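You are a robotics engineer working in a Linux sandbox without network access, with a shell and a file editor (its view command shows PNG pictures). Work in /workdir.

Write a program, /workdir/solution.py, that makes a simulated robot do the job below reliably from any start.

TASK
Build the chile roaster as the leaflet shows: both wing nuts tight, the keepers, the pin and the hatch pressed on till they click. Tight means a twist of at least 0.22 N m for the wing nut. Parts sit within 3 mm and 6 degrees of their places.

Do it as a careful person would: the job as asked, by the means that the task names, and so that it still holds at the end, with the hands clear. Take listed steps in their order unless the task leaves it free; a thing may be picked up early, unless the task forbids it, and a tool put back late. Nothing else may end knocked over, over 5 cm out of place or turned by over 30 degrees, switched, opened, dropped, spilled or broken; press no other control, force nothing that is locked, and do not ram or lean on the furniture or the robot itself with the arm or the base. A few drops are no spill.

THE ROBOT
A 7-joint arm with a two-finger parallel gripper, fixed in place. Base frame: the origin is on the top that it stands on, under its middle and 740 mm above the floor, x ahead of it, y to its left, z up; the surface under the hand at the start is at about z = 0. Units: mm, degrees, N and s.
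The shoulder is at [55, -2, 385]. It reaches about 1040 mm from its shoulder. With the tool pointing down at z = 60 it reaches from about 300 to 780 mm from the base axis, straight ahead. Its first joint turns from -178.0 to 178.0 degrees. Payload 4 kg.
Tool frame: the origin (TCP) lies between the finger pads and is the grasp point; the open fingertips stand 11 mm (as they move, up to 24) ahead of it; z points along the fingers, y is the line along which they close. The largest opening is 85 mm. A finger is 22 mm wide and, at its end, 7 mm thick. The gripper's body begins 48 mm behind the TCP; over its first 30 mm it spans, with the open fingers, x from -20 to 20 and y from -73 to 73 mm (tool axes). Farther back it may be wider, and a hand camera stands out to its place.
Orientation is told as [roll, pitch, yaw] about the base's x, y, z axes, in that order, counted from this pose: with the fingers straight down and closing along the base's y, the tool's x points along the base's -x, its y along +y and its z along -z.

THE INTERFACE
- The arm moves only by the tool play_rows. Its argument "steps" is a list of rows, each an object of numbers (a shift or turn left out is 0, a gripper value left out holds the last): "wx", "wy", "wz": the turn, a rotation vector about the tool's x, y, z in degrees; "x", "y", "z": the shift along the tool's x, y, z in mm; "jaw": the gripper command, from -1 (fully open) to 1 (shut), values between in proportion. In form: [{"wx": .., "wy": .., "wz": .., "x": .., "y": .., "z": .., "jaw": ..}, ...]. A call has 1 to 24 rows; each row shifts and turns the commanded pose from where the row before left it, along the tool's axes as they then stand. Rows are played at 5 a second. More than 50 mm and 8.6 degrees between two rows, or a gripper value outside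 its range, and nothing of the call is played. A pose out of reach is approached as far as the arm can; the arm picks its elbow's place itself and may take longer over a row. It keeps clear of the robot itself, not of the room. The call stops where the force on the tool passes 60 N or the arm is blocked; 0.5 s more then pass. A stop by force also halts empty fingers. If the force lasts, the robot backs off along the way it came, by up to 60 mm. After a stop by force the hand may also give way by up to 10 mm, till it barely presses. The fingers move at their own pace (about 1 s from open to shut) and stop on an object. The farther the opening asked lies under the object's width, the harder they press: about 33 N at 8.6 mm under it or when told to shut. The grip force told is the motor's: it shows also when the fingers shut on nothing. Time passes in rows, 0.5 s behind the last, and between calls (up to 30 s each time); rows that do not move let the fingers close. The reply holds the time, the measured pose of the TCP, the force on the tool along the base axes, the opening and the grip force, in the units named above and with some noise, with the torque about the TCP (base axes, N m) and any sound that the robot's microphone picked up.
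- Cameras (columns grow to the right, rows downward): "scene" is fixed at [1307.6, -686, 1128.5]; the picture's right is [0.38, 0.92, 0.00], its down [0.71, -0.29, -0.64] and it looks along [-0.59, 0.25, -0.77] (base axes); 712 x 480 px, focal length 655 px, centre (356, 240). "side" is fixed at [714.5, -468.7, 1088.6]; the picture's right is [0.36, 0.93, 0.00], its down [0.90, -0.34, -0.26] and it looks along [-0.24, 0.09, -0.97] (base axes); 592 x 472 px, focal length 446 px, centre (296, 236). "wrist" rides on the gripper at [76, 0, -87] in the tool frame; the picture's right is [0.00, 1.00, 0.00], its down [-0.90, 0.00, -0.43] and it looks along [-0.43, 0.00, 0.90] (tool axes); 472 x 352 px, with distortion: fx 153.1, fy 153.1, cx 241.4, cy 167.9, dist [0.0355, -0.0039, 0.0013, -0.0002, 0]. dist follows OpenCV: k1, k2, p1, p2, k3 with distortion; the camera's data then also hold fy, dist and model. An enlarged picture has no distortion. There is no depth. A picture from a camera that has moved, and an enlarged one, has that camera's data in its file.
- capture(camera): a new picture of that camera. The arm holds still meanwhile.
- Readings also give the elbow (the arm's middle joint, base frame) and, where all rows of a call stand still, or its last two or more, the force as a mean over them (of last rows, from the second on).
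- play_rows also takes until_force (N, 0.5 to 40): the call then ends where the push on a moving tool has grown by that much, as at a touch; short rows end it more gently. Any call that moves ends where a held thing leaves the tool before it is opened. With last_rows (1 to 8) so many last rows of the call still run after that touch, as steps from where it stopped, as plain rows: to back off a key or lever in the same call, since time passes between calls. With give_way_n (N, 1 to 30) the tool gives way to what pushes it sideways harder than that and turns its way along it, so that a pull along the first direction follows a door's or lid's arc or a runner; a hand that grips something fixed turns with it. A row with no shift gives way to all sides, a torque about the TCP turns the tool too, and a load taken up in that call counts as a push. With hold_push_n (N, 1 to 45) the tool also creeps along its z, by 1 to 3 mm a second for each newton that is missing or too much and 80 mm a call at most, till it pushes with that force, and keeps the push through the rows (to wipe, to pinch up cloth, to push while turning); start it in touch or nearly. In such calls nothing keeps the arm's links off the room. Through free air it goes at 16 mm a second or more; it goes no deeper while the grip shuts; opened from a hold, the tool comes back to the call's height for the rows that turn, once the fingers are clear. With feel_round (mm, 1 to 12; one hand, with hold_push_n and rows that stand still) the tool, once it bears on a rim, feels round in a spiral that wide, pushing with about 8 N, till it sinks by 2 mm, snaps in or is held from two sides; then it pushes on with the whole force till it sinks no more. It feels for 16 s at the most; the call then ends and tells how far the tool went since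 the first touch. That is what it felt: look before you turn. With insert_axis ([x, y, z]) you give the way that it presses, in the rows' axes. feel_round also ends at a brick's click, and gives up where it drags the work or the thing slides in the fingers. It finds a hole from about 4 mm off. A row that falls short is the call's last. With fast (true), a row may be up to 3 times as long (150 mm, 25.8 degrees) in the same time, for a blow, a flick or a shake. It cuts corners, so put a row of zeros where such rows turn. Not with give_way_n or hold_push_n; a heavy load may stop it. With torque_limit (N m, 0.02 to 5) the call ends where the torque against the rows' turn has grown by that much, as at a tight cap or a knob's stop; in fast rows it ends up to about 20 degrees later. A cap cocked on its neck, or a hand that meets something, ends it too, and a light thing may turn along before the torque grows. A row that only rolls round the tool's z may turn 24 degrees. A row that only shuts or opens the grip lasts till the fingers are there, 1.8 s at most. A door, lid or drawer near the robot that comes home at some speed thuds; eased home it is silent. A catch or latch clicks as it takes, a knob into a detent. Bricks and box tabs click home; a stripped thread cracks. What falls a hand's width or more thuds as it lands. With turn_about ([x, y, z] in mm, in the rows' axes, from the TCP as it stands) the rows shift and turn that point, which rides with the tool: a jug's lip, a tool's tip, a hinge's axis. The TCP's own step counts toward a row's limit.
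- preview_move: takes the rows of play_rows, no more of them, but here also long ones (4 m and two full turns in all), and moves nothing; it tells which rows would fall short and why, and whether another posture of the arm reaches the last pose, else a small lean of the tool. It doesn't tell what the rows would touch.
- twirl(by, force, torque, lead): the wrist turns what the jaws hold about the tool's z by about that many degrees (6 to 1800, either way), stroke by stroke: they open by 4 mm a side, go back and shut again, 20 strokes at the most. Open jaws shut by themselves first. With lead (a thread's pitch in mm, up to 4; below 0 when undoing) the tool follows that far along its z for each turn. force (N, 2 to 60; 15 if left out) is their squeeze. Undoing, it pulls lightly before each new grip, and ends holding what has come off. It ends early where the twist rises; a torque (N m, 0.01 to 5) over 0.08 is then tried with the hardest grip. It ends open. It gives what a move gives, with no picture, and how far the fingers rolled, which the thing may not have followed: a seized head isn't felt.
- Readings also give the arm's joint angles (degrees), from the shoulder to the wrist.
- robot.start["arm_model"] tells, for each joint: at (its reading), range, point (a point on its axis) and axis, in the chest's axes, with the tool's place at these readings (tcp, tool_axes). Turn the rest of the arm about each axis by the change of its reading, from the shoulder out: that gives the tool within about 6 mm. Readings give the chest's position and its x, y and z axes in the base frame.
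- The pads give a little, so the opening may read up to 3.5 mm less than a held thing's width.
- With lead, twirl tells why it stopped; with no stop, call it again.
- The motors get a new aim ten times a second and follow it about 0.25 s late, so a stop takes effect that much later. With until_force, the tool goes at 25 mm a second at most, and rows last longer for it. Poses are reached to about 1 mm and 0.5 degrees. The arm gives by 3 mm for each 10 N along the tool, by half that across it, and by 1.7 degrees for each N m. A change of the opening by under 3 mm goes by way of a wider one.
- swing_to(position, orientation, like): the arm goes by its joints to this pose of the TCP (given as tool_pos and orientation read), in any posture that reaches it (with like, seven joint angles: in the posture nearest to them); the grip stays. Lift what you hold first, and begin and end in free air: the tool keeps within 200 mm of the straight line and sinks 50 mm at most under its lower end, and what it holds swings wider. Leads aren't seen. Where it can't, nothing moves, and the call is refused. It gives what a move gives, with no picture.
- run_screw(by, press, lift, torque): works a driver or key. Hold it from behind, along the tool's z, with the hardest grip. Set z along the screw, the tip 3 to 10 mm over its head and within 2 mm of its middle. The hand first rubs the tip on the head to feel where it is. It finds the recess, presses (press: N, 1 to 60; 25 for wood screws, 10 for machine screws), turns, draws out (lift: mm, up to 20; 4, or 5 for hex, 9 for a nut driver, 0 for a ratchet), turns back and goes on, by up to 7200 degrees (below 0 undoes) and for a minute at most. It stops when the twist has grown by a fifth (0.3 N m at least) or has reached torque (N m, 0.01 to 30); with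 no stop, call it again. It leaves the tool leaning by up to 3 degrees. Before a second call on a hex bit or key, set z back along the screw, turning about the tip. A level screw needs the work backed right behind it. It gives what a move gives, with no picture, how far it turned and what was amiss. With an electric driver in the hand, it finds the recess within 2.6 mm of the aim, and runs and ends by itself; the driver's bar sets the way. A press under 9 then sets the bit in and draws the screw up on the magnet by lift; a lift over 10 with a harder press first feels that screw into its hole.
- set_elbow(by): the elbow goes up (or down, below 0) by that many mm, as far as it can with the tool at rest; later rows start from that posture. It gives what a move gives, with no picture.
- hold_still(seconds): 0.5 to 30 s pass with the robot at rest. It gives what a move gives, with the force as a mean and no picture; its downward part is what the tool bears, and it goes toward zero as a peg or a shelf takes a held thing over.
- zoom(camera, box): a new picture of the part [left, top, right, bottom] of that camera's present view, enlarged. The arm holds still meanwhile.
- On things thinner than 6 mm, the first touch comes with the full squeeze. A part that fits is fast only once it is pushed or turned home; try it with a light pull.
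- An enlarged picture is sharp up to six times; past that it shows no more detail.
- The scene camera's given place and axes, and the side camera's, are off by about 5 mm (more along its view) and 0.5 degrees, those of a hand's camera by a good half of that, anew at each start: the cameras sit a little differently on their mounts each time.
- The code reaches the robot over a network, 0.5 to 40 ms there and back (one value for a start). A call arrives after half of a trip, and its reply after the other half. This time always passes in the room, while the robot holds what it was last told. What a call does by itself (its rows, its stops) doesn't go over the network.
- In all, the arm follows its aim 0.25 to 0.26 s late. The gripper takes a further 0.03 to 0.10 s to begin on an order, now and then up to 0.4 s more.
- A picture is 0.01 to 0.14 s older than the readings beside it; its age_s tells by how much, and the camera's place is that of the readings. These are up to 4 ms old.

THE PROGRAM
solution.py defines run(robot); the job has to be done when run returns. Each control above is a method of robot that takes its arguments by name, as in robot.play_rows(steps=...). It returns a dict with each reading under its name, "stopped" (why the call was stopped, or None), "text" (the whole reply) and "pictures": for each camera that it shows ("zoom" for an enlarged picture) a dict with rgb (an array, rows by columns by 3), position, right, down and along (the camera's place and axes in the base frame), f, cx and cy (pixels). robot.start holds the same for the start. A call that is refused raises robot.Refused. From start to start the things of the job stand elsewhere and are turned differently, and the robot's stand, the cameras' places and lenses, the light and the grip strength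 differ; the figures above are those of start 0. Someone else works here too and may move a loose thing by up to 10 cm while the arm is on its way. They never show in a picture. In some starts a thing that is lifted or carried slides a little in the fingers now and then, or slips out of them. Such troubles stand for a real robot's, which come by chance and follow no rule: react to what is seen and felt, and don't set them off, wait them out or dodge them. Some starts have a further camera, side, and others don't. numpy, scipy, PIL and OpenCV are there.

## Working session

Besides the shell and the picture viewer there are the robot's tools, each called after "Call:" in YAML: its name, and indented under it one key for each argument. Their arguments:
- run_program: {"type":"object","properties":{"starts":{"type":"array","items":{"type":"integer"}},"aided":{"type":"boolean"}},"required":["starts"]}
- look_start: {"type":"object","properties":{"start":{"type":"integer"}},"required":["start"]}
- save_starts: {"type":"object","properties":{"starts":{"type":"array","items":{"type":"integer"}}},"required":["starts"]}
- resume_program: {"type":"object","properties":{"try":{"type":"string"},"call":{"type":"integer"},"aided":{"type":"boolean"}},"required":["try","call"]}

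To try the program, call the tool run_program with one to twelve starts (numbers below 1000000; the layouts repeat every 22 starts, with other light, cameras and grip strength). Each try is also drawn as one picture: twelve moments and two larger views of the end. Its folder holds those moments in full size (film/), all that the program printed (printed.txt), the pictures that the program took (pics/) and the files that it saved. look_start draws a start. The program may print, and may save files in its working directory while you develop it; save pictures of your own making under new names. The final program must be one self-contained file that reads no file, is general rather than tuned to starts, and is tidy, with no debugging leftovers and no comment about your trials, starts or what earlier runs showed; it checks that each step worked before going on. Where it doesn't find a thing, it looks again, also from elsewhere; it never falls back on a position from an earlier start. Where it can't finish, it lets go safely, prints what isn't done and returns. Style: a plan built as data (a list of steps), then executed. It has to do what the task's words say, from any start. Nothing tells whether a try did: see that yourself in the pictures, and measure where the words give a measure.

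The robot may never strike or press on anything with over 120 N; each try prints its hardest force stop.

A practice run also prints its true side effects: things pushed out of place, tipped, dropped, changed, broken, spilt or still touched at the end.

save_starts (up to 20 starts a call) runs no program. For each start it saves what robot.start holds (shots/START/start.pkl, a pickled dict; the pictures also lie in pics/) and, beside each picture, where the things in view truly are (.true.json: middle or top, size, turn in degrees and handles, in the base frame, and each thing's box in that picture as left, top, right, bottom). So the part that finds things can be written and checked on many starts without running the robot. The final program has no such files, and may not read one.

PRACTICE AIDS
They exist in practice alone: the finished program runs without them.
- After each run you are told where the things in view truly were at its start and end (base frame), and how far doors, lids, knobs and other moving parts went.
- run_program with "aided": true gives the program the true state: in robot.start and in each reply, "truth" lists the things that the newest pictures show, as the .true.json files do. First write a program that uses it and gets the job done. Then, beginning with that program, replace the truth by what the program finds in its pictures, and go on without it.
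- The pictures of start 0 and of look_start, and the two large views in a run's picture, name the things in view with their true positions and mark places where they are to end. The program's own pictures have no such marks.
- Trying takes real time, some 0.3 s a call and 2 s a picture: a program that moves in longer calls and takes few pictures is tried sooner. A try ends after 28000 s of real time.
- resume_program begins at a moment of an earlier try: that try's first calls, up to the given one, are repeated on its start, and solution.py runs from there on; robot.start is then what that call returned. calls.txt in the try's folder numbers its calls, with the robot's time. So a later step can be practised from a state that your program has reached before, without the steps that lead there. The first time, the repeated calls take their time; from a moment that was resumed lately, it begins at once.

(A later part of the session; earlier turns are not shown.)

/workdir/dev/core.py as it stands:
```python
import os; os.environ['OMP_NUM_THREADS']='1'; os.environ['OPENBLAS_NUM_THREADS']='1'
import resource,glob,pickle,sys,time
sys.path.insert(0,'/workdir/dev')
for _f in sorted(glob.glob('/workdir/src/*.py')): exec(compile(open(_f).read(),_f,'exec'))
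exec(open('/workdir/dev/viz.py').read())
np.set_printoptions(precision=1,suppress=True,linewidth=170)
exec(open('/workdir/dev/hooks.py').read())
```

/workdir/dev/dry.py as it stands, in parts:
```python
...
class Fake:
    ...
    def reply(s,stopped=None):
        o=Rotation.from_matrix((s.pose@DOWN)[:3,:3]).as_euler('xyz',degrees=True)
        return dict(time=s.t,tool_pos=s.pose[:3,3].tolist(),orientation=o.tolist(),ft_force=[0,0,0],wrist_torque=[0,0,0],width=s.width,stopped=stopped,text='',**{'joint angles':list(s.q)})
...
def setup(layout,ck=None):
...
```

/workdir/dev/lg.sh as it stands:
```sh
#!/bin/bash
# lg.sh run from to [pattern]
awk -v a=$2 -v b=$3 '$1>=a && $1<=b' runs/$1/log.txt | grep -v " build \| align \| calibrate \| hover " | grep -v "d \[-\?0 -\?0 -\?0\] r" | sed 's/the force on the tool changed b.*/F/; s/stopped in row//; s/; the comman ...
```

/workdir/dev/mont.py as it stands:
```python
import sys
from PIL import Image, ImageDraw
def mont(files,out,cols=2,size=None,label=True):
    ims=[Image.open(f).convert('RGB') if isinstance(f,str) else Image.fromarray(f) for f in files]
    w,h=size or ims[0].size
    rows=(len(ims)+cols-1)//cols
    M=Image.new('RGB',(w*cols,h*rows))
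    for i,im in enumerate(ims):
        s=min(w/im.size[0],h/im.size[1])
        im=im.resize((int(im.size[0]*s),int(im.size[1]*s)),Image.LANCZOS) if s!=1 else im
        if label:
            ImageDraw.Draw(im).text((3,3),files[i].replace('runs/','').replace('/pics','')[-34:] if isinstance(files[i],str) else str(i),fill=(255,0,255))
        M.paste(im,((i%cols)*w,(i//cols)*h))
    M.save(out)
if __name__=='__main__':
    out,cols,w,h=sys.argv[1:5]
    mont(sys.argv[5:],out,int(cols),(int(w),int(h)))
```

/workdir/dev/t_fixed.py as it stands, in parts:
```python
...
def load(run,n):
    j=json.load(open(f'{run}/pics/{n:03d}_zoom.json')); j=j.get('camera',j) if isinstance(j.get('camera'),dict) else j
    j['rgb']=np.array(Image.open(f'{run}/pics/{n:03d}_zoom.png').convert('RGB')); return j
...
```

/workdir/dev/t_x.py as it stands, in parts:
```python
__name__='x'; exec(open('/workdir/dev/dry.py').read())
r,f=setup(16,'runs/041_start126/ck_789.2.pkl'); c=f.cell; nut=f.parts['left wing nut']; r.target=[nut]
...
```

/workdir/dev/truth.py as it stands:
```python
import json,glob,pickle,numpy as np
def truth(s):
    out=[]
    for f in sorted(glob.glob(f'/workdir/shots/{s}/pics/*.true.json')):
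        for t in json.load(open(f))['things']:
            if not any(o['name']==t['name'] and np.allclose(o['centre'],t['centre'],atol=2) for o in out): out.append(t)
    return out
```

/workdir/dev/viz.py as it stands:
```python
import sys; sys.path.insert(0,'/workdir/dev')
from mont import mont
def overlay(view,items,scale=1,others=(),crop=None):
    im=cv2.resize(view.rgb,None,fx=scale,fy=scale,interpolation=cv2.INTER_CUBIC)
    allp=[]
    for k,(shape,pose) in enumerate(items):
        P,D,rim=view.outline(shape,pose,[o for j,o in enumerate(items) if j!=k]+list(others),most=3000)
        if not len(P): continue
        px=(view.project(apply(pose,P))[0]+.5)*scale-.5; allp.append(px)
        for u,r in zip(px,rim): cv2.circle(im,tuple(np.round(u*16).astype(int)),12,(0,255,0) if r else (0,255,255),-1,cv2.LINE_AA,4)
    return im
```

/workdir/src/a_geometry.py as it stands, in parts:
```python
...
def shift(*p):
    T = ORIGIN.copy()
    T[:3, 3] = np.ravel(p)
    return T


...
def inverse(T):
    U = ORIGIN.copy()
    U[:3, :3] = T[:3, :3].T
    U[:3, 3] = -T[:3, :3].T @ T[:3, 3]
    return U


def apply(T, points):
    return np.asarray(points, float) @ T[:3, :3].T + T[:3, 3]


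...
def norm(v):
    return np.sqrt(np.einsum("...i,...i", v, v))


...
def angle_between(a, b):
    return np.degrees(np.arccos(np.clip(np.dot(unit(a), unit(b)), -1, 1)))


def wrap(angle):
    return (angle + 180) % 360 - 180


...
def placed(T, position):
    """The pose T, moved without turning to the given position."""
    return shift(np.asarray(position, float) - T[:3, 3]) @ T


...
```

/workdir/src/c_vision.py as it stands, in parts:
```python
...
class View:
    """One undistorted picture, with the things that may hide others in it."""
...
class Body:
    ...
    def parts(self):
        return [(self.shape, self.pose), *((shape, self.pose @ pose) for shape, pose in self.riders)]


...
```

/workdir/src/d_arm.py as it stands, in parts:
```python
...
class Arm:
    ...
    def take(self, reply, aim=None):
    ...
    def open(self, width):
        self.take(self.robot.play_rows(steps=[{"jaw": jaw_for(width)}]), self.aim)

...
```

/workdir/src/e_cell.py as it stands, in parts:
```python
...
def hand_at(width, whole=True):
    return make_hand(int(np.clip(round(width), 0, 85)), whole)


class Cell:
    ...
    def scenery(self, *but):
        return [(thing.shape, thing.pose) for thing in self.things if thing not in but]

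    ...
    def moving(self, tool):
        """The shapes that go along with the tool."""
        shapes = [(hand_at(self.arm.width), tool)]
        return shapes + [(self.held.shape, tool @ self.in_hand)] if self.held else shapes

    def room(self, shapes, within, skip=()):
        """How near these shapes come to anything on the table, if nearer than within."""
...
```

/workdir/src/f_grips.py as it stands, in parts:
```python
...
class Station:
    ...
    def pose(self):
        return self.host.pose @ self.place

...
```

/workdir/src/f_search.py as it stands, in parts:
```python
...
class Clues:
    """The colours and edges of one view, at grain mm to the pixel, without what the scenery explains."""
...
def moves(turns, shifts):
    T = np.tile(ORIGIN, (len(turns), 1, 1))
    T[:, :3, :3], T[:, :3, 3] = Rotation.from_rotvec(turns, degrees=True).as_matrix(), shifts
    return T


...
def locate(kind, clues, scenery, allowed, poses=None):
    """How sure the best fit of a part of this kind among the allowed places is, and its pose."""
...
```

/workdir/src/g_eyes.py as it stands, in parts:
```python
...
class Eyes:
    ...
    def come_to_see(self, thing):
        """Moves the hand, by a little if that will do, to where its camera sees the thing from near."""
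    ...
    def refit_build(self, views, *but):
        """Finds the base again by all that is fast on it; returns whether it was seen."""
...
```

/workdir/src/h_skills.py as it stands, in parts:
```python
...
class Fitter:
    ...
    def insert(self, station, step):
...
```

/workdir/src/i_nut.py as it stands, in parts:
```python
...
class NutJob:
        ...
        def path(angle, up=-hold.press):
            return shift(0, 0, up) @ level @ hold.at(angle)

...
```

```bash
cd /workdir; for s in 114 119 123 125 127; do echo "== $s"; awk '/CHECKPOINT/{on=($0~/crank|sure|turning/)} on' runs/041_start$s/log.txt | grep "route\|over\|pushed\|slid\|sits\|HEARD\|pressed\|lean\|SETB" | sed 's/the force on the tool changed b.*/F/' | awk '/pushed/{gsub(/[\[\(\]\)]/,""); printf "p%s %.1f; ",$3,$4; next}{printf "%s; ",$0}' | cut -c1-900; echo; done
```

```text
== 114
1290 route crank 47.54 lean 7.99 2.16 15 10 False; p2.5 0.3; 1336 route crank 31.36 lean 30 60.72 18.4 22 False; p2.5 -0.1; 1365 route crank 10.05 lean 54.61 61.82 18.4 22 True; 1378 hover (0.65 0.56 0.48); 1400 over (37.99 [-0.02 0.4 0.51]); p2.5 32.5; p2.5 0.0; 1410 slid (0.37 [-0.04 0.81 1.16]); 1416 sits 1.26 4.49 (); 1504 lean 0.66; 1517 pressed keeper [-0.15 1.78 -0.2] [0.6 -0.2 0.4] (snap snap snap snap); 1534 pressed keeper [-0.24 0.1 1.34] [-0.5 0 0.5] (snap snap snap snap); 1551 pressed pin [0.67 -0.96 1.64] [0.2 0.3 1.1] (snap snap snap snap); 1562 pressed hatch [1.58 -0.69 -0.36] [-0.2 0.5 0.4] (snap snap snap snap); 

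== 119
1377 route crank 4.59 lean 29.98 30.5 22.2 22 True; 1393 hover (1 0.92 0.83); 1407 over (37.94 [0.39 -0.41 -0.18]); p2.5 -0.4; 1417 slid (-0.09 [0.81 -0.84 0.6]); 1422 sits 1.89 6.5 (); 1511 lean 0.54; 1525 pressed keeper [-1.53 0.33 2.3] [0.2 -0.1 0.6] (snap snap snap snap); 1535 pressed keeper [-0.88 -0.24 0.87] [-0.1 0 0.9] (snap snap snap snap); 1542 pressed pin [2.14 -0.25 0.08] [0.4 -0.2 0.4] (snap snap snap snap); 1556 pressed hatch [-1.4 0.97 0.07] [0 -0.4 0.6] (snap snap snap snap); 

== 123
1253 route crank 19.43 lean 1.27 11.96 18.4 22 False; p2.5 0.3; 1308 route crank 4.71 lean 33.1 45.04 22.2 22 True; 1320 hover (1 0.92 0.83); 1337 over (37.57 [-0.09 -0.1 -0.13]); p2.5 1.1; p2.5 0.2; 1347 slid (0.18 [-0 0 -0.95]); 1353 sits 1.69 5.77 (); 1446 lean 3.75; 1461 lean 0.64; 1476 pressed keeper [-0 0.17 0.04] [-0.2 0 0.7] (snap snap pop snap snap); 1494 HEARD heard: snap; 1494 pressed keeper [1.64 -1.48 -1.66] [0 0.5 0.5] (snap snap pop snap snap snap); 1503 pressed pin [-1.8 0.57 1.79] [0.1 0.5 0.7] (snap snap pop snap snap snap); 1516 pressed hatch [0.47 1.37 1.5] [0 -0.3 1.5] (snap snap pop snap snap snap); 

== 125
1175 route crank 2.75 lean 30.01 27.12 22.2 22 True; 1193 hover (0.62 0.53 0.45); 1204 over (38.19 [0.06 -0.68 -0.05]); p2.5 33.0; p2.5 32.8; p2.5 34.2; p2.5 30.8; p2.5 -0.3; 1225 slid (-0.15 [0.1 -1.08 0.72]); 1230 sits 1.43 5.07 (); 1319 lean -0.73; 1330 pressed keeper [-0.32 1.45 0.32] [-0.4 0 0.3] (snap snap snap snap); 1340 pressed keeper [-1.22 1.63 0.12] [-0.3 -0.6 1.7] (snap snap snap snap); 1350 pressed pin [0.69 0.04 0.88] [-0.1 -0.3 0.7] (snap snap snap snap); 1369 pressed hatch [0.03 -0.26 3.95] [0.2 0.2 0.6] (snap snap snap snap); 

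== 127
1265 route crank 38 lean 2.19 2.16 18.4 22 False; p2.5 -0.2; 1319 route crank 24.53 lean 30.07 60.72 18.4 22 False; p2.5 1.8; 1342 route crank 4.22 lean 32.98 45.18 22.2 22 True; 1360 hover (1 0.92 0.83); 1373 over (38.25 [0.01 -0.11 -0.32]); p2.5 28.2; p2.5 0.2; 1383 slid (0.15 [-0.04 0.47 -0.92]); 1388 sits 0.87 2.93 (); 
```

```bash
cd /workdir; dev/lg.sh 041_start123 1306 1356 | cut -c1-130; echo; dev/lg.sh 041_start119 1204 1254 | cut -c1-150; cat runs/041_start119/printed.txt | tail -5
```

```text
1308 fit123 crank d [0.02 1.49 -0.01] r [-0.02 -0.06 -0.65] sup 0.89 176 
1308 route crank 4.71 lean 33.1 45.04 22.2 22 True
1314 fit124 crank d [1.38 -0.3 -0] r [0.02 0 -0.3] sup 0.89 161 
1319 gripped 22 22.2 [0.7 0.48 -0.51] [-0.06 -0.02 -0.11]
1333 fit126 crank d [1 0.05 -2.06] r [0.4 0.93 -0.54] sup 0.91 362 
1337 over (37.57 [-0.09 -0.1 -0.13])
1344 pushed 2.5 (1.07 [0.36 0.4 -0.75]) [0.8 -0.1 -0.2] 22 None
1344   turned [0 0 -0]
1346   load [-0 0.08 0.65] [0 -0.53 -0.72]
1346 pushed 2.5 (0.18 [-0 0 -0.95]) [0.9 -0.2 -0.9] 22 None
1346   turned [0 0 -0]
1347   load [0 -0.02 0.99] [0 -0.07 -0.95]
1347 slid (0.18 [-0 0 -0.95])
1353 fit128 crank d [1 -0.02 -1.7] r [0.81 -5.73 -0.35] sup 0.9 345 
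1353 sits 1.69 5.77 ()
1353 CHECKPOINT linch pin 1352.7 cpu 177 rss 348

1204 fit106 drum d [-0.04 0.66 0.42] r [-3.3 -3.23 -0.03] sup 0.93 851 
1204 sits 0.84 4.61 ()
1204 CHECKPOINT left keeper 1204.3 cpu 151 rss 336
1204 route keeper 4.03 lean 0.02 0.05 43.8 22 True
1218 fit107 keeper d [-0.93 0.15 0.01] r [0 -0.01 0.08] sup 1 126 
1224 gripped 43.9 43.8 [0.06 0.69 0.25] [0.16 -0.01 -0.01]
1225 SETBACK left keeper there is no free way for the arm
1241 pushed 2.5 (-0.21 [-0.5 -0.06 0]) [-0.7 0.9 0.9] 43.9  F
1245 fit108 keeper d [1.39 -0.11 0.02] r [0 -0.02 -0.1] sup 1 126 
1253 CHECKPOINT left keeper 1253.4 cpu 162 rss 336
1253 route keeper 0.77 lean 0.02 0.05 43.8 22 True
right upright: a swing was stopped (the held thing left the tool; the commanded pose is now the measured one)
flame spreader: a swing was stopped (the held thing left the tool; the commanded pose is now the measured one)
left keeper: there is no free way for the arm
left keeper: a move was stopped (stopped in row 5: the held thing left the tool; the commanded pose is now the measured one)
The roaster is built.
```

```bash
cd /workdir; grep -B6 -A3 "pop" runs/041_start123/log.txt | head -24 | cut -c1-150; grep -c . runs/041_start123/calls.txt; grep -h -i -A1 -B2 "^.\{0,8\}12[34][0-9]\.[0-9]" runs/041_start123/calls.txt | cut -c1-170 | head -5; head -3 runs/041_start123/calls.txt | cut -c1-200
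```

```text
1347   load [0 -0.02 0.99] [0 -0.07 -0.95]
1347 slid (0.18 [-0 0 -0.95])
1353 fit127 build d [-0.06 -0.02 -0] r [-0 -0 0.01] sup 0.92 1815 
1353 fit128 crank d [1 -0.02 -1.7] r [0.81 -5.73 -0.35] sup 0.9 345 
1353 sits 1.69 5.77 ()
1353 CHECKPOINT linch pin 1352.7 cpu 177 rss 348
1362 HEARD heard: pop
1366 fit129 build d [1.97 -1.81 -0] r [-0 -0 0.1] sup 0.92 2109 
1366 fit130 drum d [0.45 0.1 0.03] r [-0.62 0 0.04] sup 0.71 1007 
1366 route pin 1.17 lean 15 15.32 14 22 True
--
1382 hover (1 0.92 0.83)
1390 fit132 build d [-0 0.03 -0] r [-0 -0 0.02] sup 0.92 1118 
1390 fit133 pin d [-0.01 0.97 0.51] r [-1.43 -0.45 -0.02] sup 0.92 186 
1394 over (17.66 [-0.74 0.14 0.03])
1396 pushed 4 (4.95 [-0.17 0.02 0.01]) [0 -0.1 -1.2] 13.7 the force on the tool changed by
1399 HEARD heard: snap
1399 felt (-0.12 [0.12 0.3 -0.02]) [-1.01 -0.28 5.16] stopped in row 5: it sank and bears again, or is held from two sides; the commanded pose is now 
1404 fit134 build d [-0.36 0.06 -0] r [-0 -0 -0.02] sup 0.89 1530 
1404 fit135 pin d [-0.45 0.45 -0.06] r [0.01 0.45 0.05] sup 0.93 189 
1404 sits 0.38 0.45 (snap)
--
1446 lean 3.75
1455 gripped 19.6 20 [0.92 0.34 -0.67] [0.39 -0.28 0.09]
923
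748 1226.6 s play_rows
749 1228.2 s play_rows
750 1237.9 s swing_to
751 1239.4 s play_rows
752 1239.5 s zoom
1 1.2 s play_rows
2 1.3 s zoom
3 1.3 s zoom
```

```bash
cd /workdir; awk '$2>1345 && $2<1368' runs/041_start123/calls.txt | tr '\n' ';'; echo; cat > dev/t_y.py <<'E'
__name__='x'; exec(open('/workdir/dev/dry.py').read())
r,f=setup(13,'runs/041_start123/ck_1352.7.pkl'); c=f.cell; r.width=44; f.arm.take(r.reply(),r.pose)
B=inverse(c.one('base').pose)
def show(tag):
    print(tag,apply(B,f.arm.pose[:3,3]),(B@f.arm.pose)[:3,2].round(2),f.arm.joints,'room',c.room(c.moving(f.arm.pose),40))
show('start')
mv,sw=f.arm.move,f.arm.swing
def m(*a,**k): mv(*a,**k); show('move')
def s(*a,**k): x=sw(*a,**k); show('swing'); return x
f.arm.move,f.arm.swing=m,s
f.eyes.come_to_see(c.one('drum'))
E
python dev/t_y.py; python dev/mont.py /tmp/m.jpg 1 1416 352 runs/041_start123/fit128.jpg runs/041_start123/fit130.jpg
```

```text
813 1345.5 s play_rows;814 1346.2 s play_rows;815 1347.4 s play_rows;816 1348.3 s play_rows;817 1349.5 s play_rows;818 1351.4 s play_rows;819 1352.7 s play_rows;820 1352.8 s zoom;821 1352.8 s zoom;822 1352.8 s zoom;823 1355.3 s play_rows;824 1358.3 s swing_to;825 1361.6 s swing_to;826 1364.6 s swing_to;827 1365.8 s play_rows;828 1365.8 s zoom;829 1365.8 s zoom;830 1365.9 s zoom;
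start [180.1  -3.1 159.8] [-0.7  0.1 -0.7] [ 56.7  43.7  -0.  131.9  73.3  47.   11.2] room 34.170654
swing [174.   68.5 159.8] [-0.2  0.2 -0.9] [ 28.   29.2  -0.  132.4  36.8  29.7   5.5] room 37.7486
swing [ 67.1  42.8 235.6] [-0.3 -0.2 -0.9] [ -0.8  14.7   0.  133.    0.2  12.4  -0.3] room 40
move [ 67.1  42.8 235.6] [-0.3 -0.2 -0.9] [ -0.8  14.7  -0.  133.    0.2  12.4  -0.3] room 40
```

View /tmp/m.jpg

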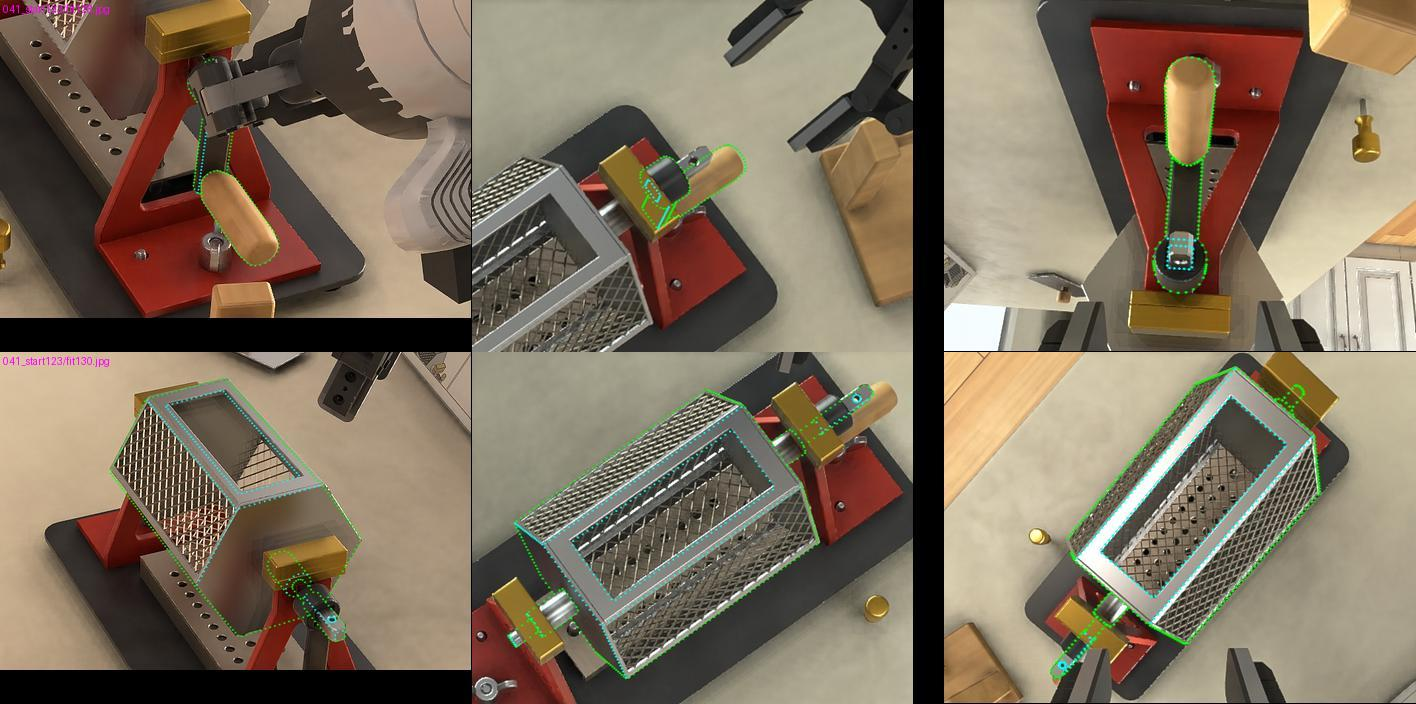

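```bash
cd /workdir; for s in 114 116 119 123 124 125 126 127; do echo "== $s"; awk '/CHECKPOINT tight/{printf "\n[%s] ",$1} /nut at/{a=$4} /^[0-9]+ stroke/{h=$3; st=$4; to=$7; w=$9; buf=sprintf("h%s@%.0f>%.0f w%.0f:",h,st,to,w)} /^[0-9]+    /&&!/load|turned/{buf=buf sprintf(" %.0f",$3*100)} / twist /{printf "%s =%.0f; ",buf,$3*100}' runs/041_start$s/log.txt | cut -c1-1500; echo; done
```

```text
== 114

[234] h41@88>45 w14: 16 13 14 =9; h31@-8>-11 w14: 11 16 24 29 19 23 28 33 =25; h32@-29>-33 w14: 16 51 51 =39; 
[644] h24@88>87 w14: 6 -1 -0 1 5 4 2 6 4 5 3 9 7 12 13 11 16 20 24 23 31 36 32 =28; 

== 116

[326] 
[410] 
[550] h27@8>-4 w4: =13; h28@-4>-7 w4: 12 19 19 19 20 23 19 19 21 20 23 =21; h1@-17>-19 w4: 16 19 20 20 24 22 =20; h1@-20>-21 w4: 18 20 22 24 21 25 =21; h3@-23>-25 w14: 6 39 =26; 
[891] h0@-27>-29 w4: =13; h1@-27>-29 w4: 23 25 19 =20; h4@-28>-30 w14: 30 =21; 
[951] h0@-30>-30 w4: =13; h4@-29>-32 w14: 19 =19; 
[989] h0@-30>-33 w4: =13; h4@-30>-34 w14: =-2; h0@-30>-33 w4: =13; 
[1039] h0@-31>-33 w4: =13; h4@-31>-33 w14: =-2; h0@-30>-33 w4: =13; 
[1087] h0@-31>-33 w4: =13; h4@-31>-33 w14: =-4; h0@-30>-33 w4: =13; 

== 119

[208] h27@38>9 w4: =13; h31@9>-2 w14: 11 11 17 21 15 21 22 28 28 41 =28; 
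[600] h26@88>9 w14: 25 27 28 37 38 =30; 

== 123

[188] h27@88>87 w4: =13; h27@88>87 w4: =13; h27@88>87 w4: =13; h27@88>67 w4: =13; h27@88>87 w4: =13; h27@88>81 w4: =13; h27@88>82 w4: =13; h27@88>87 w4: =13; h27@88>86 w4: =13; h27@88>81 w4: =13; h27@88>87 w4: =13; h27@88>72 w4: =13; h32@71>-16 w14: 10 16 20 27 33 39 =29; 
[760] h14@88>46 w14: 12 11 7 =7; h0@-7>-9 w4: =13; h5@-11>-12 w14: 8 10 26 23 15 38 31 38 =30; 

== 124

[205] h46@88>46 w14: 7 19 21 24 28 30 33 =30; 

== 125

[202] h41@96>47 w14: 14 14 15 =9; h28@-6>-9 w5: 15 10 17 19 20 21 18 19 19 20 =14; 
[581] h27@-14>-19 w5: =13; h31@-16>-19 w14: 7 22 33 33 40 =30; 
[660] h0@49>0 w4: =13; h4@0>-7 w14: 15 8 19 23 31 29 31 45 =29; 

== 126

[382] 
[430] 
[773] 
[789] 
[812] 
[827] 
[843] 
[858] 

== 127

[186] h27@41>-91 w4: =13; h27@47>-91 w4: =13; h27@48>-91 w4: =13; h41@88>46 w14: 10 18 12 =11; 
[549] h27@-9>-11 w4: =13; h28@-12>-14 w4: 19 24 20 22 23 18 22 16 =19; h31@-17>-19 w14: 19 25 25 36 30 =25; h4@-28>-32 w14: 32 =24; h5@-31>-35 w15: 5 21 44 52 =44; 
[690] h24@88>31 w14: -9 16 34 29 37 =30; 
```

```bash
cd /workdir; awk '$1>=382 && $1<=800' runs/041_start126/log.txt | awk '/nut at/{printf "[%.0f] ",$4} /^[0-9]+ stroke/{printf "h%s %.0f>%.0f w%.0f%s; ",$3,$4,$7,$9,($0~/torque/?" T":($0~/left the/?" L":""))} /landed/{printf "LANDED; "} /SETBACK/{printf "\nSETBACK %s\n",$1}' | cut -c1-2500; echo; awk '$1>=326 && $1<=900' runs/041_start116/log.txt | awk '/nut at/{printf "[%.0f] ",$4} /^[0-9]+ stroke/{printf "h%s %.0f>%.0f w%.0f%s; ",$3,$4,$7,$9,($0~/torque/?" T":($0~/left the/?" L":""))} /landed/{printf "LANDED; "} /SETBACK/{printf "\nSETBACK %s\n",$1}' | cut -c1-1800
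python - <<'E'
exec(open('/workdir/dev/core.py').read())
for i,h in enumerate(HOLDS[:27]): print(i,'lag',round(-wrap(np.degrees(np.arctan2(-h.pose[0,1],h.pose[1,1])))),'lean',round(angle_between(h.pose[:3,2],-Z)),'op',h.opening,'c',round(h.cost),'g',h.gain,end=' | ')
E
```

```text
[-171] h27 9>-92 w4; h35 88>64 w36; [65] h9 -115>-128 w33; [-129] 
SETBACK 421
[-128] h27 52>-92 w4; h8 -92>-116 w36; [-114] h9 -114>-128 w28; [-164] h27 16>-92 w4; h8 -92>-116 w36; [-115] h9 -115>-128 w34; [-128] h27 52>-92 w4; h8 -92>-116 w36; [-115] h9 -115>-128 w34; [-128] h27 52>-92 w4; h8 -92>-116 w36; [-115] h9 -115>-128 w33; [-128] h27 52>-92 w4; h8 -92>-116 w36; [-113] h36 67>52 w34; [52] h27 52>-92 w4; h35 88>64 w36; [65] h36 65>52 w14; [8] h27 8>-92 w4; h8 -92>-116 w36; [-115] h9 -115>-128 w34; [-128] h27 52>-92 w4; h8 -92>-116 w36; [-114] h36 66>52 w34; [52] 
SETBACK 760
[51] 
SETBACK 780

[10] h27 10>-92 w4; h41 88>36 w14; [-10] h27 -10>-92 w4; h41 88>36 w14; [-10] h27 -10>-92 w4; 
SETBACK 401
[-92] h8 -92>-116 w35; [-117] h41 63>36 w14; [-10] h27 -10>-92 w4; h35 88>64 w36; [63] h41 63>63 w17 L; [25] h27 25>-92 w4; h35 88>64 w36; [65] h41 65>36 w14; [-10] h27 -10>-92 w4; h35 88>64 w36; [65] 
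SETBACK 538
[64] h10 -116>-140 w14; [-173] h27 7>-92 w4; h35 88>64 w35; [64] h9 -116>-116 w17 L; [-155] h27 25>-92 w4; h8 -92>-116 w36; [-116] h36 64>52 w14; [8] h27 8>-92 w4; h35 88>64 w36; [65] h36 65>52 w14; [8] h27 8>-92 w4; h8 -92>-116 w36; [-116] h9 -116>-128 w14; [-172] h27 8>-92 w4; h35 88>64 w36; [64] h9 -116>-128 w14; [-172] h27 8>-92 w4; h8 -92>-116 w36; [-116] h36 64>52 w14; [8] h27 8>-4 w4 T; [-4] h28 -4>-7 w4 T; [-17] h1 -17>-19 w4 T; [-20] h1 -20>-21 w4 T; [-23] h3 -23>-25 w14 T; [-27] 
SETBACK 882
[-27] 
0 lag 0 lean 0 op 13 c 0 g 0 | 1 lag 0 lean 0 op 13 c 8 g -16 | 2 lag 15 lean 0 op 24 c 0 g -10 | 3 lag 15 lean 8 op 24 c 3 g -10 | 4 lag 15 lean 15 op 24 c 5 g -10 | 5 lag 15 lean 22 op 24 c 7 g -10 | 6 lag 15 lean 30 op 24 c 10 g -10 | 7 lag 86 lean 0 op 43 c 20 g 0.0 | 8 lag 77 lean 0 op 43 c 11 g 54.0 | 9 lag 66 lean 0 op 42 c 0 g 43.0 | 10 lag 54 lean 0 op 39 c 0 g 31.0 | 11 lag 40 lean 0 op 33 c 0 g 17.0 | 12 lag 86 lean 8 op 43 c 24 g 0.0 | 13 lag 77 lean 8 op 43 c 15 g 54.0 | 14 lag 66 lean 8 op 42 c 4 g 43.0 | 15 lag 54 lean 8 op 39 c 4 g 31.0 | 16 lag 40 lean 8 op 33 c 4 g 17.0 | 17 lag 86 lean 15 op 43 c 28 g 0.0 | 18 lag 77 lean 15 op 43 c 18 g 54.0 | 19 lag 66 lean 15 op 42 c 8 g 43.0 | 20 lag 54 lean 15 op 39 c 8 g 31.0 | 21 lag 40 lean 15 op 33 c 8 g 17.0 | 22 lag 86 lean 22 op 43 c 31 g 0.0 | 23 lag 77 lean 22 op 43 c 22 g 54.0 | 24 lag 66 lean 22 op 42 c 11 g 43.0 | 25 lag 54 lean 22 op 39 c 11 g 31.0 | 26 lag 40 lean 22 op 33 c 11 g 17.0 | 
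```

```bash
cd /workdir; awk '$2>583 && $2<592' runs/041_start124/calls.txt | tr '\n' ';'; ls runs/041_start124/pics | head -3; ls runs/041_start124/pics | wc -l; ls runs/041_start124/ck_*; ls runs/041_start124/pics | awk -F_ '{print $1}' | uniq | tr '\n' ' ' | cut -c1-900; cat dev/viz.py | head -40
```

```text
351 583.8 s play_rows;352 584.7 s play_rows;353 585.6 s play_rows;354 587.6 s play_rows;355 588.8 s play_rows;356 588.9 s zoom;357 588.9 s zoom;358 589.0 s zoom;000_scene.json
000_scene.png
000_side.json
1792
runs/041_start124/ck_1028.2.pkl
runs/041_start124/ck_1117.8.pkl
runs/041_start124/ck_1202.6.pkl
runs/041_start124/ck_128.5.pkl
runs/041_start124/ck_169.1.pkl
runs/041_start124/ck_205.2.pkl
runs/041_start124/ck_534.1.pkl
runs/041_start124/ck_675.6.pkl
runs/041_start124/ck_768.4.pkl
runs/041_start124/ck_852.0.pkl
runs/041_start124/ck_93.8.pkl
runs/041_start124/ck_942.5.pkl
000 002 003 004 005 006 007 008 009 010 011 012 013 014 015 016 017 018 019 023 025 028 032 033 034 035 038 039 040 041 045 046 047 048 052 053 054 058 059 060 064 065 066 069 070 071 075 085 086 087 097 098 099 1000 1001 1002 1003 1004 1005 1006 1007 1008 1011 1012 1013 1014 1017 1018 1019 1020 1023 1024 1025 1026 1029 1030 1031 1032 1033 1034 1035 1036 1037 1038 1039 1040 1041 1042 1043 1044 1045 1046 1047 1048 1049 1050 1052 1053 1054 1055 1058 1059 105 1060 1061 1064 1065 1066 1067 1068 1069 1070 1071 1072 1073 1074 1075 1076 1077 1078 1079 1080 1081 1082 1083 1084 1085 1087 1088 1089 1090 1091 1092 1093 1094 1095 1096 1097 1098 1099 1100 1101 1102 1103 1104 1105 1106 1107 1108 1111 1112 1113 1114 1117 1118 1119 1120 1123 1124 1125 1126 1127 1128 1129 1130 1131 1132 1133 1134 1135 1136 1137 1138 1139 1140 1141 1142 1143 1144 1147 1148 1149 1150 1153 1154 1155 1156 1159 115 1160 1161 
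import sys; sys.path.insert(0,'/workdir/dev')
from mont import mont
def overlay(view,items,scale=1,others=(),crop=None):
    im=cv2.resize(view.rgb,None,fx=scale,fy=scale,interpolation=cv2.INTER_CUBIC)
    allp=[]
    for k,(shape,pose) in enumerate(items):
        P,D,rim=view.outline(shape,pose,[o for j,o in enumerate(items) if j!=k]+list(others),most=3000)
        if not len(P): continue
        px=(view.project(apply(pose,P))[0]+.5)*scale-.5; allp.append(px)
        for u,r in zip(px,rim): cv2.circle(im,tuple(np.round(u*16).astype(int)),12,(0,255,0) if r else (0,255,255),-1,cv2.LINE_AA,4)
    return im
```

```bash
cd /workdir; cat > dev/t_near.py <<'E'
__name__='x'; exec(open('/workdir/dev/dry.py').read())
from PIL import Image
def pic(run,n):
    j=glob.glob(f'runs/{run}/pics/{n:03d}_*.json')[0]; d=json.load(open(j)); d['rgb']=np.array(Image.open(j[:-5]+'.png').convert('RGB')); return d
r,f=setup(14,'runs/041_start124/ck_675.6.pkl'); c=f.cell
p=pic('041_start124',356); print({k:v for k,v in p.items() if k!='rgb'})
views=[View(pic('041_start124',n),f.eyes.cameras[k] if k=='wrist' else replace(f.eyes.cameras[k],doubt=LOCALLY)) for n,k in ((356,'scene'),(357,'side'),(358,'wrist'))]
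views[2].blockers=[(hand_at(24,False),views[2].given@inverse(f.eyes.mount))]
_F[0]=None
f.eyes.refit_build(views)
st=f.parts['right upright'].pose@ON_FOOT; mid=apply(st,SHAPES['nut'].middle); out=[]
for vs in (views,views[2:],views[::2]):
  for grain in (0.7,):
    t=time.time(); clues=[Clues(v,c.scenery(),grain) for v in vs]; DBG.clear()
    sc,pose=locate('nut',clues,c.scenery(),lambda p:norm(p-mid)<45)
    print(len(vs),grain,sc,pose is not None and (apply(inverse(st),apply(pose,SHAPES['nut'].middle)),(inverse(st)@pose)[:3,2]),time.time()-t,[(round(d[2],2),round(d[4],2)) for d in DBG])
    if pose is not None: out+=[overlay(v,[(SHAPES['nut'],pose)]) for v in views]
mont(out,'/tmp/m.jpg',3,(400,300),False)
E
python dev/t_near.py
```

```text
Traceback (most recent call last):
  File "/workdir/dev/t_near.py", line 6, in <module>
    p=pic('041_start124',356); print({k:v for k,v in p.items() if k!='rgb'})
  File "/workdir/dev/t_near.py", line 4, in pic
    j=glob.glob(f'runs/{run}/pics/{n:03d}_*.json')[0]; d=json.load(open(j)); d['rgb']=np.array(Image.open(j[:-5]+'.png').convert('RGB')); return d
      ~~~~~~~~~~~~~~~~~~~~~~~~~~~~~~~~~~~~~~~~~~~~^^^
IndexError: list index out of range
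```

```bash
cd /workdir; ls runs/041_start124/pics | grep "^3[3-6]" | grep png | tr '\n' ' '; awk '$1>=325 && $1<=375 && /zoom/{printf "%s ",$1}' runs/041_start124/calls.txt; cat runs/041_start124/pics/358*.json | head -c 900
```

```text
338_zoom.png 369_zoom.png 331 339 347 356 357 358 361 362 363 364 365 366 367 368 369 370 371 372 373 374 375 cat: 'runs/041_start124/pics/358*.json': No such file or directory
```

```bash
cd /workdir; ls runs/041_start124/pics | grep png | sort -n | sed 's/_zoom.png//' | tr '\n' ' ' | cut -c300-900; echo; awk '/zoom/{printf "%s ",$1}' runs/041_start124/calls.txt | cut -c150-700; cat runs/041_start124/pics/338_zoom.json | tr -d ' \n' | head -c 700
```

```text
4 190 208 223 241 256 273 291 306 323 338 369 378 387 396 397 398 401 402 403 404 405 406 407 408 409 410 411 412 413 414 415 416 417 418 419 420 421 422 426 427 428 429 432 433 434 435 438 439 440 441 442 443 444 445 446 447 448 449 450 451 452 453 454 455 456 457 458 459 461 462 463 464 467 468 469 470 474 475 476 477 480 481 482 483 484 485 486 487 488 489 490 491 492 493 494 495 496 497 498 499 500 501 503 504 505 506 509 510 511 512 515 516 517 518 519 520 521 522 523 524 525 526 527 528 529 530 531 532 533 534 535 536 539 540 541 542 543 544 545 546 547 548 549 550 551 552 553 554 555 556

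1 99 100 109 110 111 116 124 125 134 135 137 151 165 181 195 211 225 241 257 271 287 301 331 339 347 356 357 358 361 362 363 364 365 366 367 368 369 370 371 372 373 374 375 376 377 378 379 380 381 382 385 386 387 388 391 392 393 394 397 398 399 400 401 402 403 404 405 406 407 408 409 410 411 412 413 414 415 416 417 418 420 421 422 423 426 427 428 429 432 433 434 435 438 439 440 441 442 443 444 445 446 447 448 449 450 451 452 453 454 455 456 457 458 459 461 462 463 464 467 468 469 470 473 474 475 476 477 478 479 480 481 482 483 484 485 486 487 48
{"position":[665.8,395.6,144.6],"right":[0.0223,-0.9997,0.0004],"down":[-0.763,-0.0168,0.6463],"along":[-0.6461,-0.0147,-0.7631],"f":814.6,"cx":229.9,"cy":153.6,"age_s":0.032}
```

```bash
cd /workdir; sed -i "s/p=pic('041_start124',356).*//; s/(356,'scene'),(357,'side'),(358,'wrist')/(396,'scene'),(397,'side'),(398,'wrist')/" dev/t_near.py; python dev/t_near.py
```

```text
3 0.7 0.19484555937619427 (array([17.6,  7.9, 37.8]), array([0.7, 0.7, 0.2])) 2.401118040084839 [(np.float64(0.36), np.float64(0.13)), (np.float64(0.26), np.float64(0.18)), (np.float64(0.28), np.float64(0.11)), (np.float64(0.27), np.float64(0.07)), (np.float64(0.26), np.float64(0.14)), (np.float64(0.34), np.float64(0.13)), (np.float64(0.34), np.float64(0.1))]
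1 0.7 0.0 (array([-32.1,  -5.6, -17.6]), array([ 0., -1., -0.])) 0.5374741554260254 [(np.float64(0.0), np.float64(0.37)), (np.float64(0.0), np.float64(0.36)), (np.float64(0.0), np.float64(0.35)), (np.float64(0.0), np.float64(0.32)), (np.float64(0.0), np.float64(0.37)), (np.float64(0.0), np.float64(0.37)), (np.float64(0.0), np.float64(0.36))]
2 0.7 0.2782199266352395 (array([-24.1,   4.4,  -9. ]), array([ 0.4,  0.9, -0. ])) 1.1041769981384277 [(np.float64(0.5), np.float64(0.15)), (np.float64(0.36), np.float64(0.07)), (np.float64(0.36), np.float64(0.17)), (np.float64(0.29), np.float64(0.16)), (np.float64(0.0), np.float64(0.16)), (np.float64(0.39), np.float64(0.11)), (np.float64(0.0), np.float64(0.15))]
```

View /tmp/m.jpg

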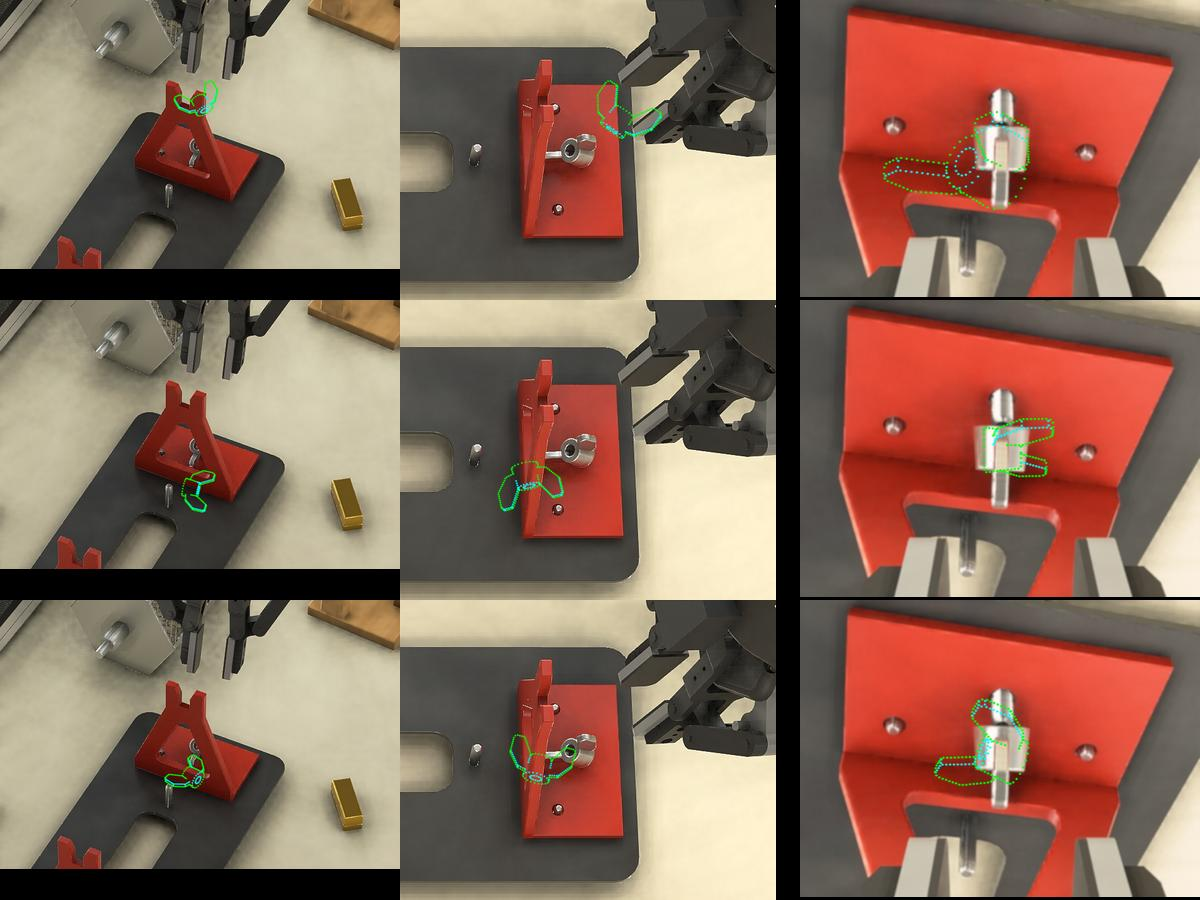

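```bash
cd /workdir; python - <<'E'
s=open('dev/t_near.py').read()
a=s.index('for vs in')
s=s[:a]+'''
for vs in (views,views[::2],views[2:]):
  for grain,sc_ in ((0.7,c.scenery()),(0.7,[])):
    t=time.time(); clues=[Clues(v,sc_,grain) for v in vs]; DBG.clear(); rng=np.random.default_rng(1); n=60000
    sh=SHAPES['nut']
    poses=moves(rng.normal(0,35,(n,3)),mid+rng.normal(0,9,(n,3)))@moves(rng.uniform(-180,180,(n,1))*Z,0)@placed(st,0*X)@shift(-sh.middle)
    sc,pose=locate('nut',clues,c.scenery(),lambda p:norm(p-mid)<45,poses)
    print(len(vs),len(sc_),round(sc,2),pose is not None and (apply(inverse(st),apply(pose,SHAPES['nut'].middle)),(inverse(st)@pose)[:3,2]),round(time.time()-t,1),[(round(float(d[2]),2),round(float(d[4]),2)) for d in DBG])
    if pose is not None: out+=[overlay(v,[(SHAPES['nut'],pose)]) for v in views[1:]]
mont(out,'/tmp/m.jpg',4,(330,250),False)
'''
open('dev/t_near.py','w').write(s)
E
python dev/t_near.py
```

```text
3 14 0.55 (array([-9.7,  0.2, 12.1]), array([-0.7,  0.1,  0.7])) 2.3 [(0.92, 0.18), (0.76, 0.16), (0.92, 0.15), (0.95, 0.17), (0.53, 0.09), (0.27, 0.11), (0.42, 0.15)]
3 0 0.53 (array([-9.6,  0.6, 11.7]), array([-0.7,  0.1,  0.7])) 2.0 [(0.93, 0.15), (0.91, 0.14), (0.95, 0.15), (0.24, 0.11), (0.25, 0.09), (0.2, 0.07)]
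2 14 0.56 (array([-9.7,  0.2, 12. ]), array([-0.7,  0.1,  0.7])) 1.5 [(0.93, 0.2), (0.89, 0.1), (0.72, 0.06), (0.4, 0.07), (0.39, 0.07), (0.53, 0.17), (0.46, 0.18)]
2 0 0.52 (array([-9.4,  0.8, 11.7]), array([-0.8,  0. ,  0.7])) 1.3 [(0.93, 0.15), (0.94, 0.13), (0.94, 0.11), (0.91, 0.11), (0.74, 0.07), (0.94, 0.11), (0.73, 0.04)]
1 14 0.25 (array([ 1. , -9.2,  5. ]), array([-0.6, -0.2,  0.8])) 1.0 [(0.31, 0.04), (0.37, 0.22), (0.31, 0.22), (0.33, 0.27), (0.3, 0.22), (0.43, 0.06), (0.38, 0.28)]
1 0 0.7 (array([-1.4,  0.8, 20.4]), array([-0.7,  0.1,  0.7])) 0.7 [(0.96, 0.29), (0.99, 0.38), (0.43, 0.26), (0.92, 0.34), (0.89, 0.35), (0.99, 0.26), (0.33, 0.34)]
```

View /tmp/m.jpg

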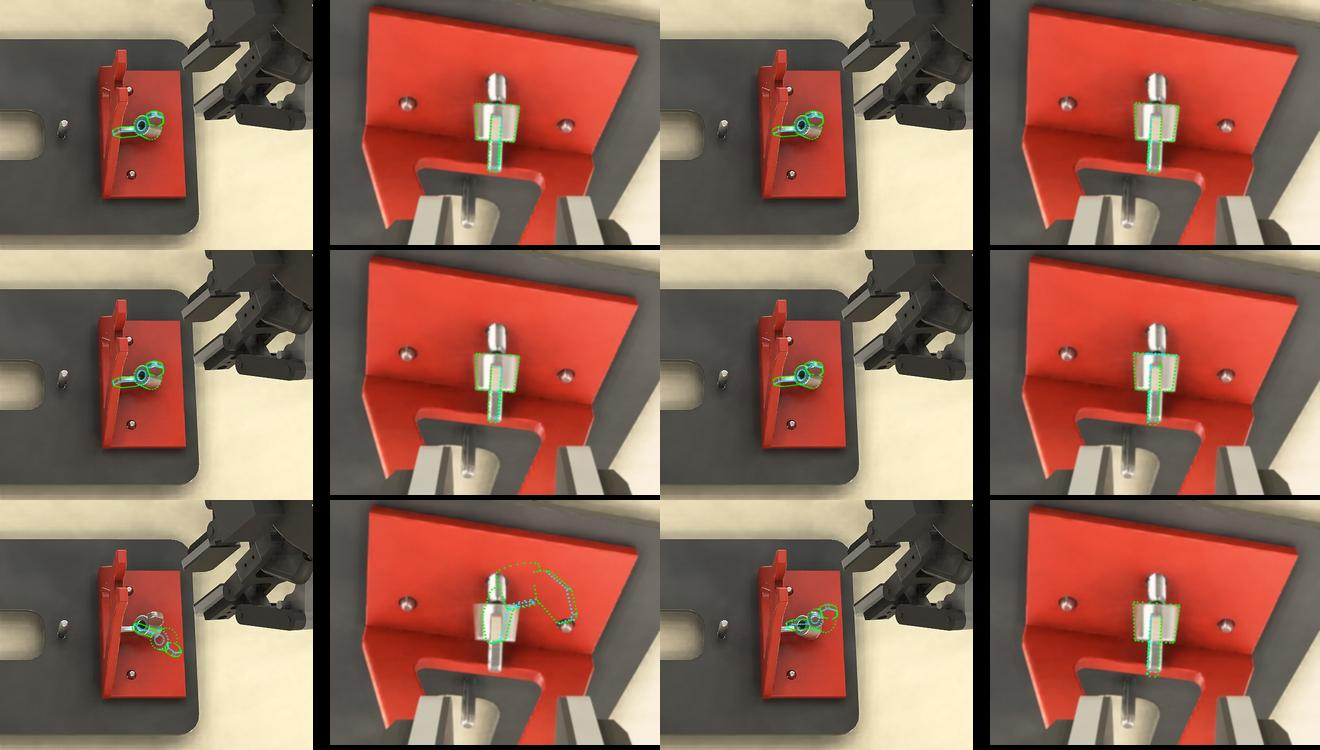

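```bash
cd /workdir; for d in runs/03[5-9]_start* runs/04*_start*; do [ -f $d/log.txt ] && awk -v d=${d#runs/} '/ gripped /{g=$1} /SETBACK/&&/left the tool|slipped/{printf "%s t=%s (%ds after grip) %s %s %s %s: ",d,$1,$1-g,$3,$4,$5,$6; on=1; next} on&&/ spot | closer /{gsub(/[\[\]]/,""); printf "%s %s %s z%.0f; ",$2,$3,$4,$7} on&&/CHECKPOINT/{print ""; on=0}' $d/log.txt; done | cut -c1-200
```

```text
038_start90 t=490 (1s after grip) linch pin a move: spot pin 0.58 z19; spot pin 0.58 z19; closer pin 0.7 z19; 
038_start90 t=549 (13s after grip) linch pin the pin: spot pin 0.56 z19; spot pin 0.56 z19; closer pin 0.69 z19; 
038_start90 t=610 (1s after grip) linch pin a move: spot pin 0.6 z19; spot pin 0.6 z19; closer pin 0.68 z19; 
038_start90 t=671 (13s after grip) linch pin the pin: spot pin 0.57 z19; spot pin 0.57 z19; closer pin 0.67 z19; 
038_start90 t=736 (1s after grip) linch pin a move: spot pin 0.6 z19; spot pin 0.6 z19; closer pin 0.68 z19; 
038_start90 t=798 (12s after grip) linch pin the pin: spot pin 0.59 z19; spot pin 0.59 z19; closer pin 0.68 z19; 
038_start90 t=865 (12s after grip) linch pin the pin: spot pin 0.58 z19; spot pin 0.58 z19; closer pin 0.69 z19; 
038_start90 t=941 (14s after grip) linch pin the pin: 038_start95 t=213 (8s after grip) right wing nut a: spot nut 0.65 z11; 
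041_start116 t=108 (4s after grip) left upright a swing: spot upright 0.77 z28; 
041_start119 t=134 (6s after grip) right upright a swing: spot upright 0.75 z56; 
041_start119 t=1125 (8s after grip) flame spreader a swing: spot spreader 0.83 z8; 
041_start119 t=1281 (4s after grip) left keeper a move: spot keeper 0.82 z9; 
041_start126 t=167 (8s after grip) left wing nut a: spot nut 0.42 z11; spot nut 0.42 z11; closer nut 0.41 z19; spot nut 0.28 z13; spot nut 0.39 z26; spot nut 0.39 z26; closer nut 0.41 z16; spot nut 0.
```

```bash
cd /workdir; dev/lg.sh 041_start126 150 385 | grep -v " fit.* d \[.*sup 0.[6-9]" | cut -c1-120 | head -50; python - <<'E'
import sys; sys.path.insert(0,'/workdir/dev')
from truth import truth
print([(t['name'],t['centre']) for t in truth(16) if 'nut' in t['name'] or 'base' in t['name']])
E
```

```text
159 gripped 14.6 14 [-0.09 -0.1 -0.13] [0.18 0.2 0.02]
167 HEARD heard: thud
167 SETBACK left wing nut a swing was stopped (the held thing left the tool
171 spot nut 0.42 [476.69 319.21 11] [0 0 -1]
171 spot nut 0.42 [476.69 319.21 11] [0 0 -1]
185 closer nut 0.41 [477.78 325.24 18.73] [-0.38 0.01 -0.92]
185 spot nut 0.28 [473.42 312.58 12.64] [0.19 -0.1 -0.98]
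200 spot nut 0.39 [477.67 319.78 26.3] [0.4 -0.19 0.9]
200 spot nut 0.39 [477.67 319.78 26.3] [0.4 -0.19 0.9]
217 closer nut 0.41 [477.72 323.28 15.51] [0.29 0.11 -0.95]
217 spot nut 0.27 [296.31 137.11 7.51] [0 -1 0]
239 spot nut 0.26 [295.02 136.68 7.5] [-0 -1 0]
239 spot nut 0.26 [295.02 136.68 7.5] [-0 -1 0]
261 spot nut 0.36 [478.43 321.26 13.93] [0.04 -0.25 -0.97]
261 spot nut 0.36 [478.43 321.26 13.93] [0.04 -0.25 -0.97]
277 closer nut 0.51 [476.91 323.07 15.5] [0.3 -0.1 -0.95]
277 CHECKPOINT left wing nut 277 cpu 140 rss 335
277 route nut 16.17 lean 15 15 14 22 False
294 gripped 0 14 [0.09 -0.2 0.23] [0.03 0 -0.06]
297 SETBACK left wing nut the fingers missed the nut
306 spot nut 0.67 [685.1 454.84 11] [0 -0 1]
306 CHECKPOINT left wing nut 305.6 cpu 149 rss 335
306 route nut 15.19 lean 15.01 15 14 22 False
318 fit33 nut d [0.62 0.35 -0] r [-0.01 0 0.51] sup 1 122 
323 gripped 14.6 14 [0.95 -0.53 -1.51] [0.2 0.09 -0.07]
338 pushed 2.5 (-0.21 [-0.34 0.69 0]) [0.4 -0.2 0.7] 14.6  F
342 route nut 1.16 lean 0.01 0.08 14 22 True
361 gripped 15 14 [0.46 0.04 -0.11] [0.19 -0.3 -0.03]
375 over (11.24 [0.3 -0.24 -0])
377 pushed 4 (0.33 [-0.23 -0.07 0]) [0.1 0.2 1.1] 15 F
382 sits 0.3 1.91 ()
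382 CHECKPOINT tightening the left wing nut 381.9 cpu 152 rss 335
384 nut at -171.15 6.1 total 0
[('roaster base', [501.0, 385.0, 19.0]), ('wing nut', [371.0, 277.0, 11.0]), ('wing nut', [661.0, 529.0, 11.0])]
```

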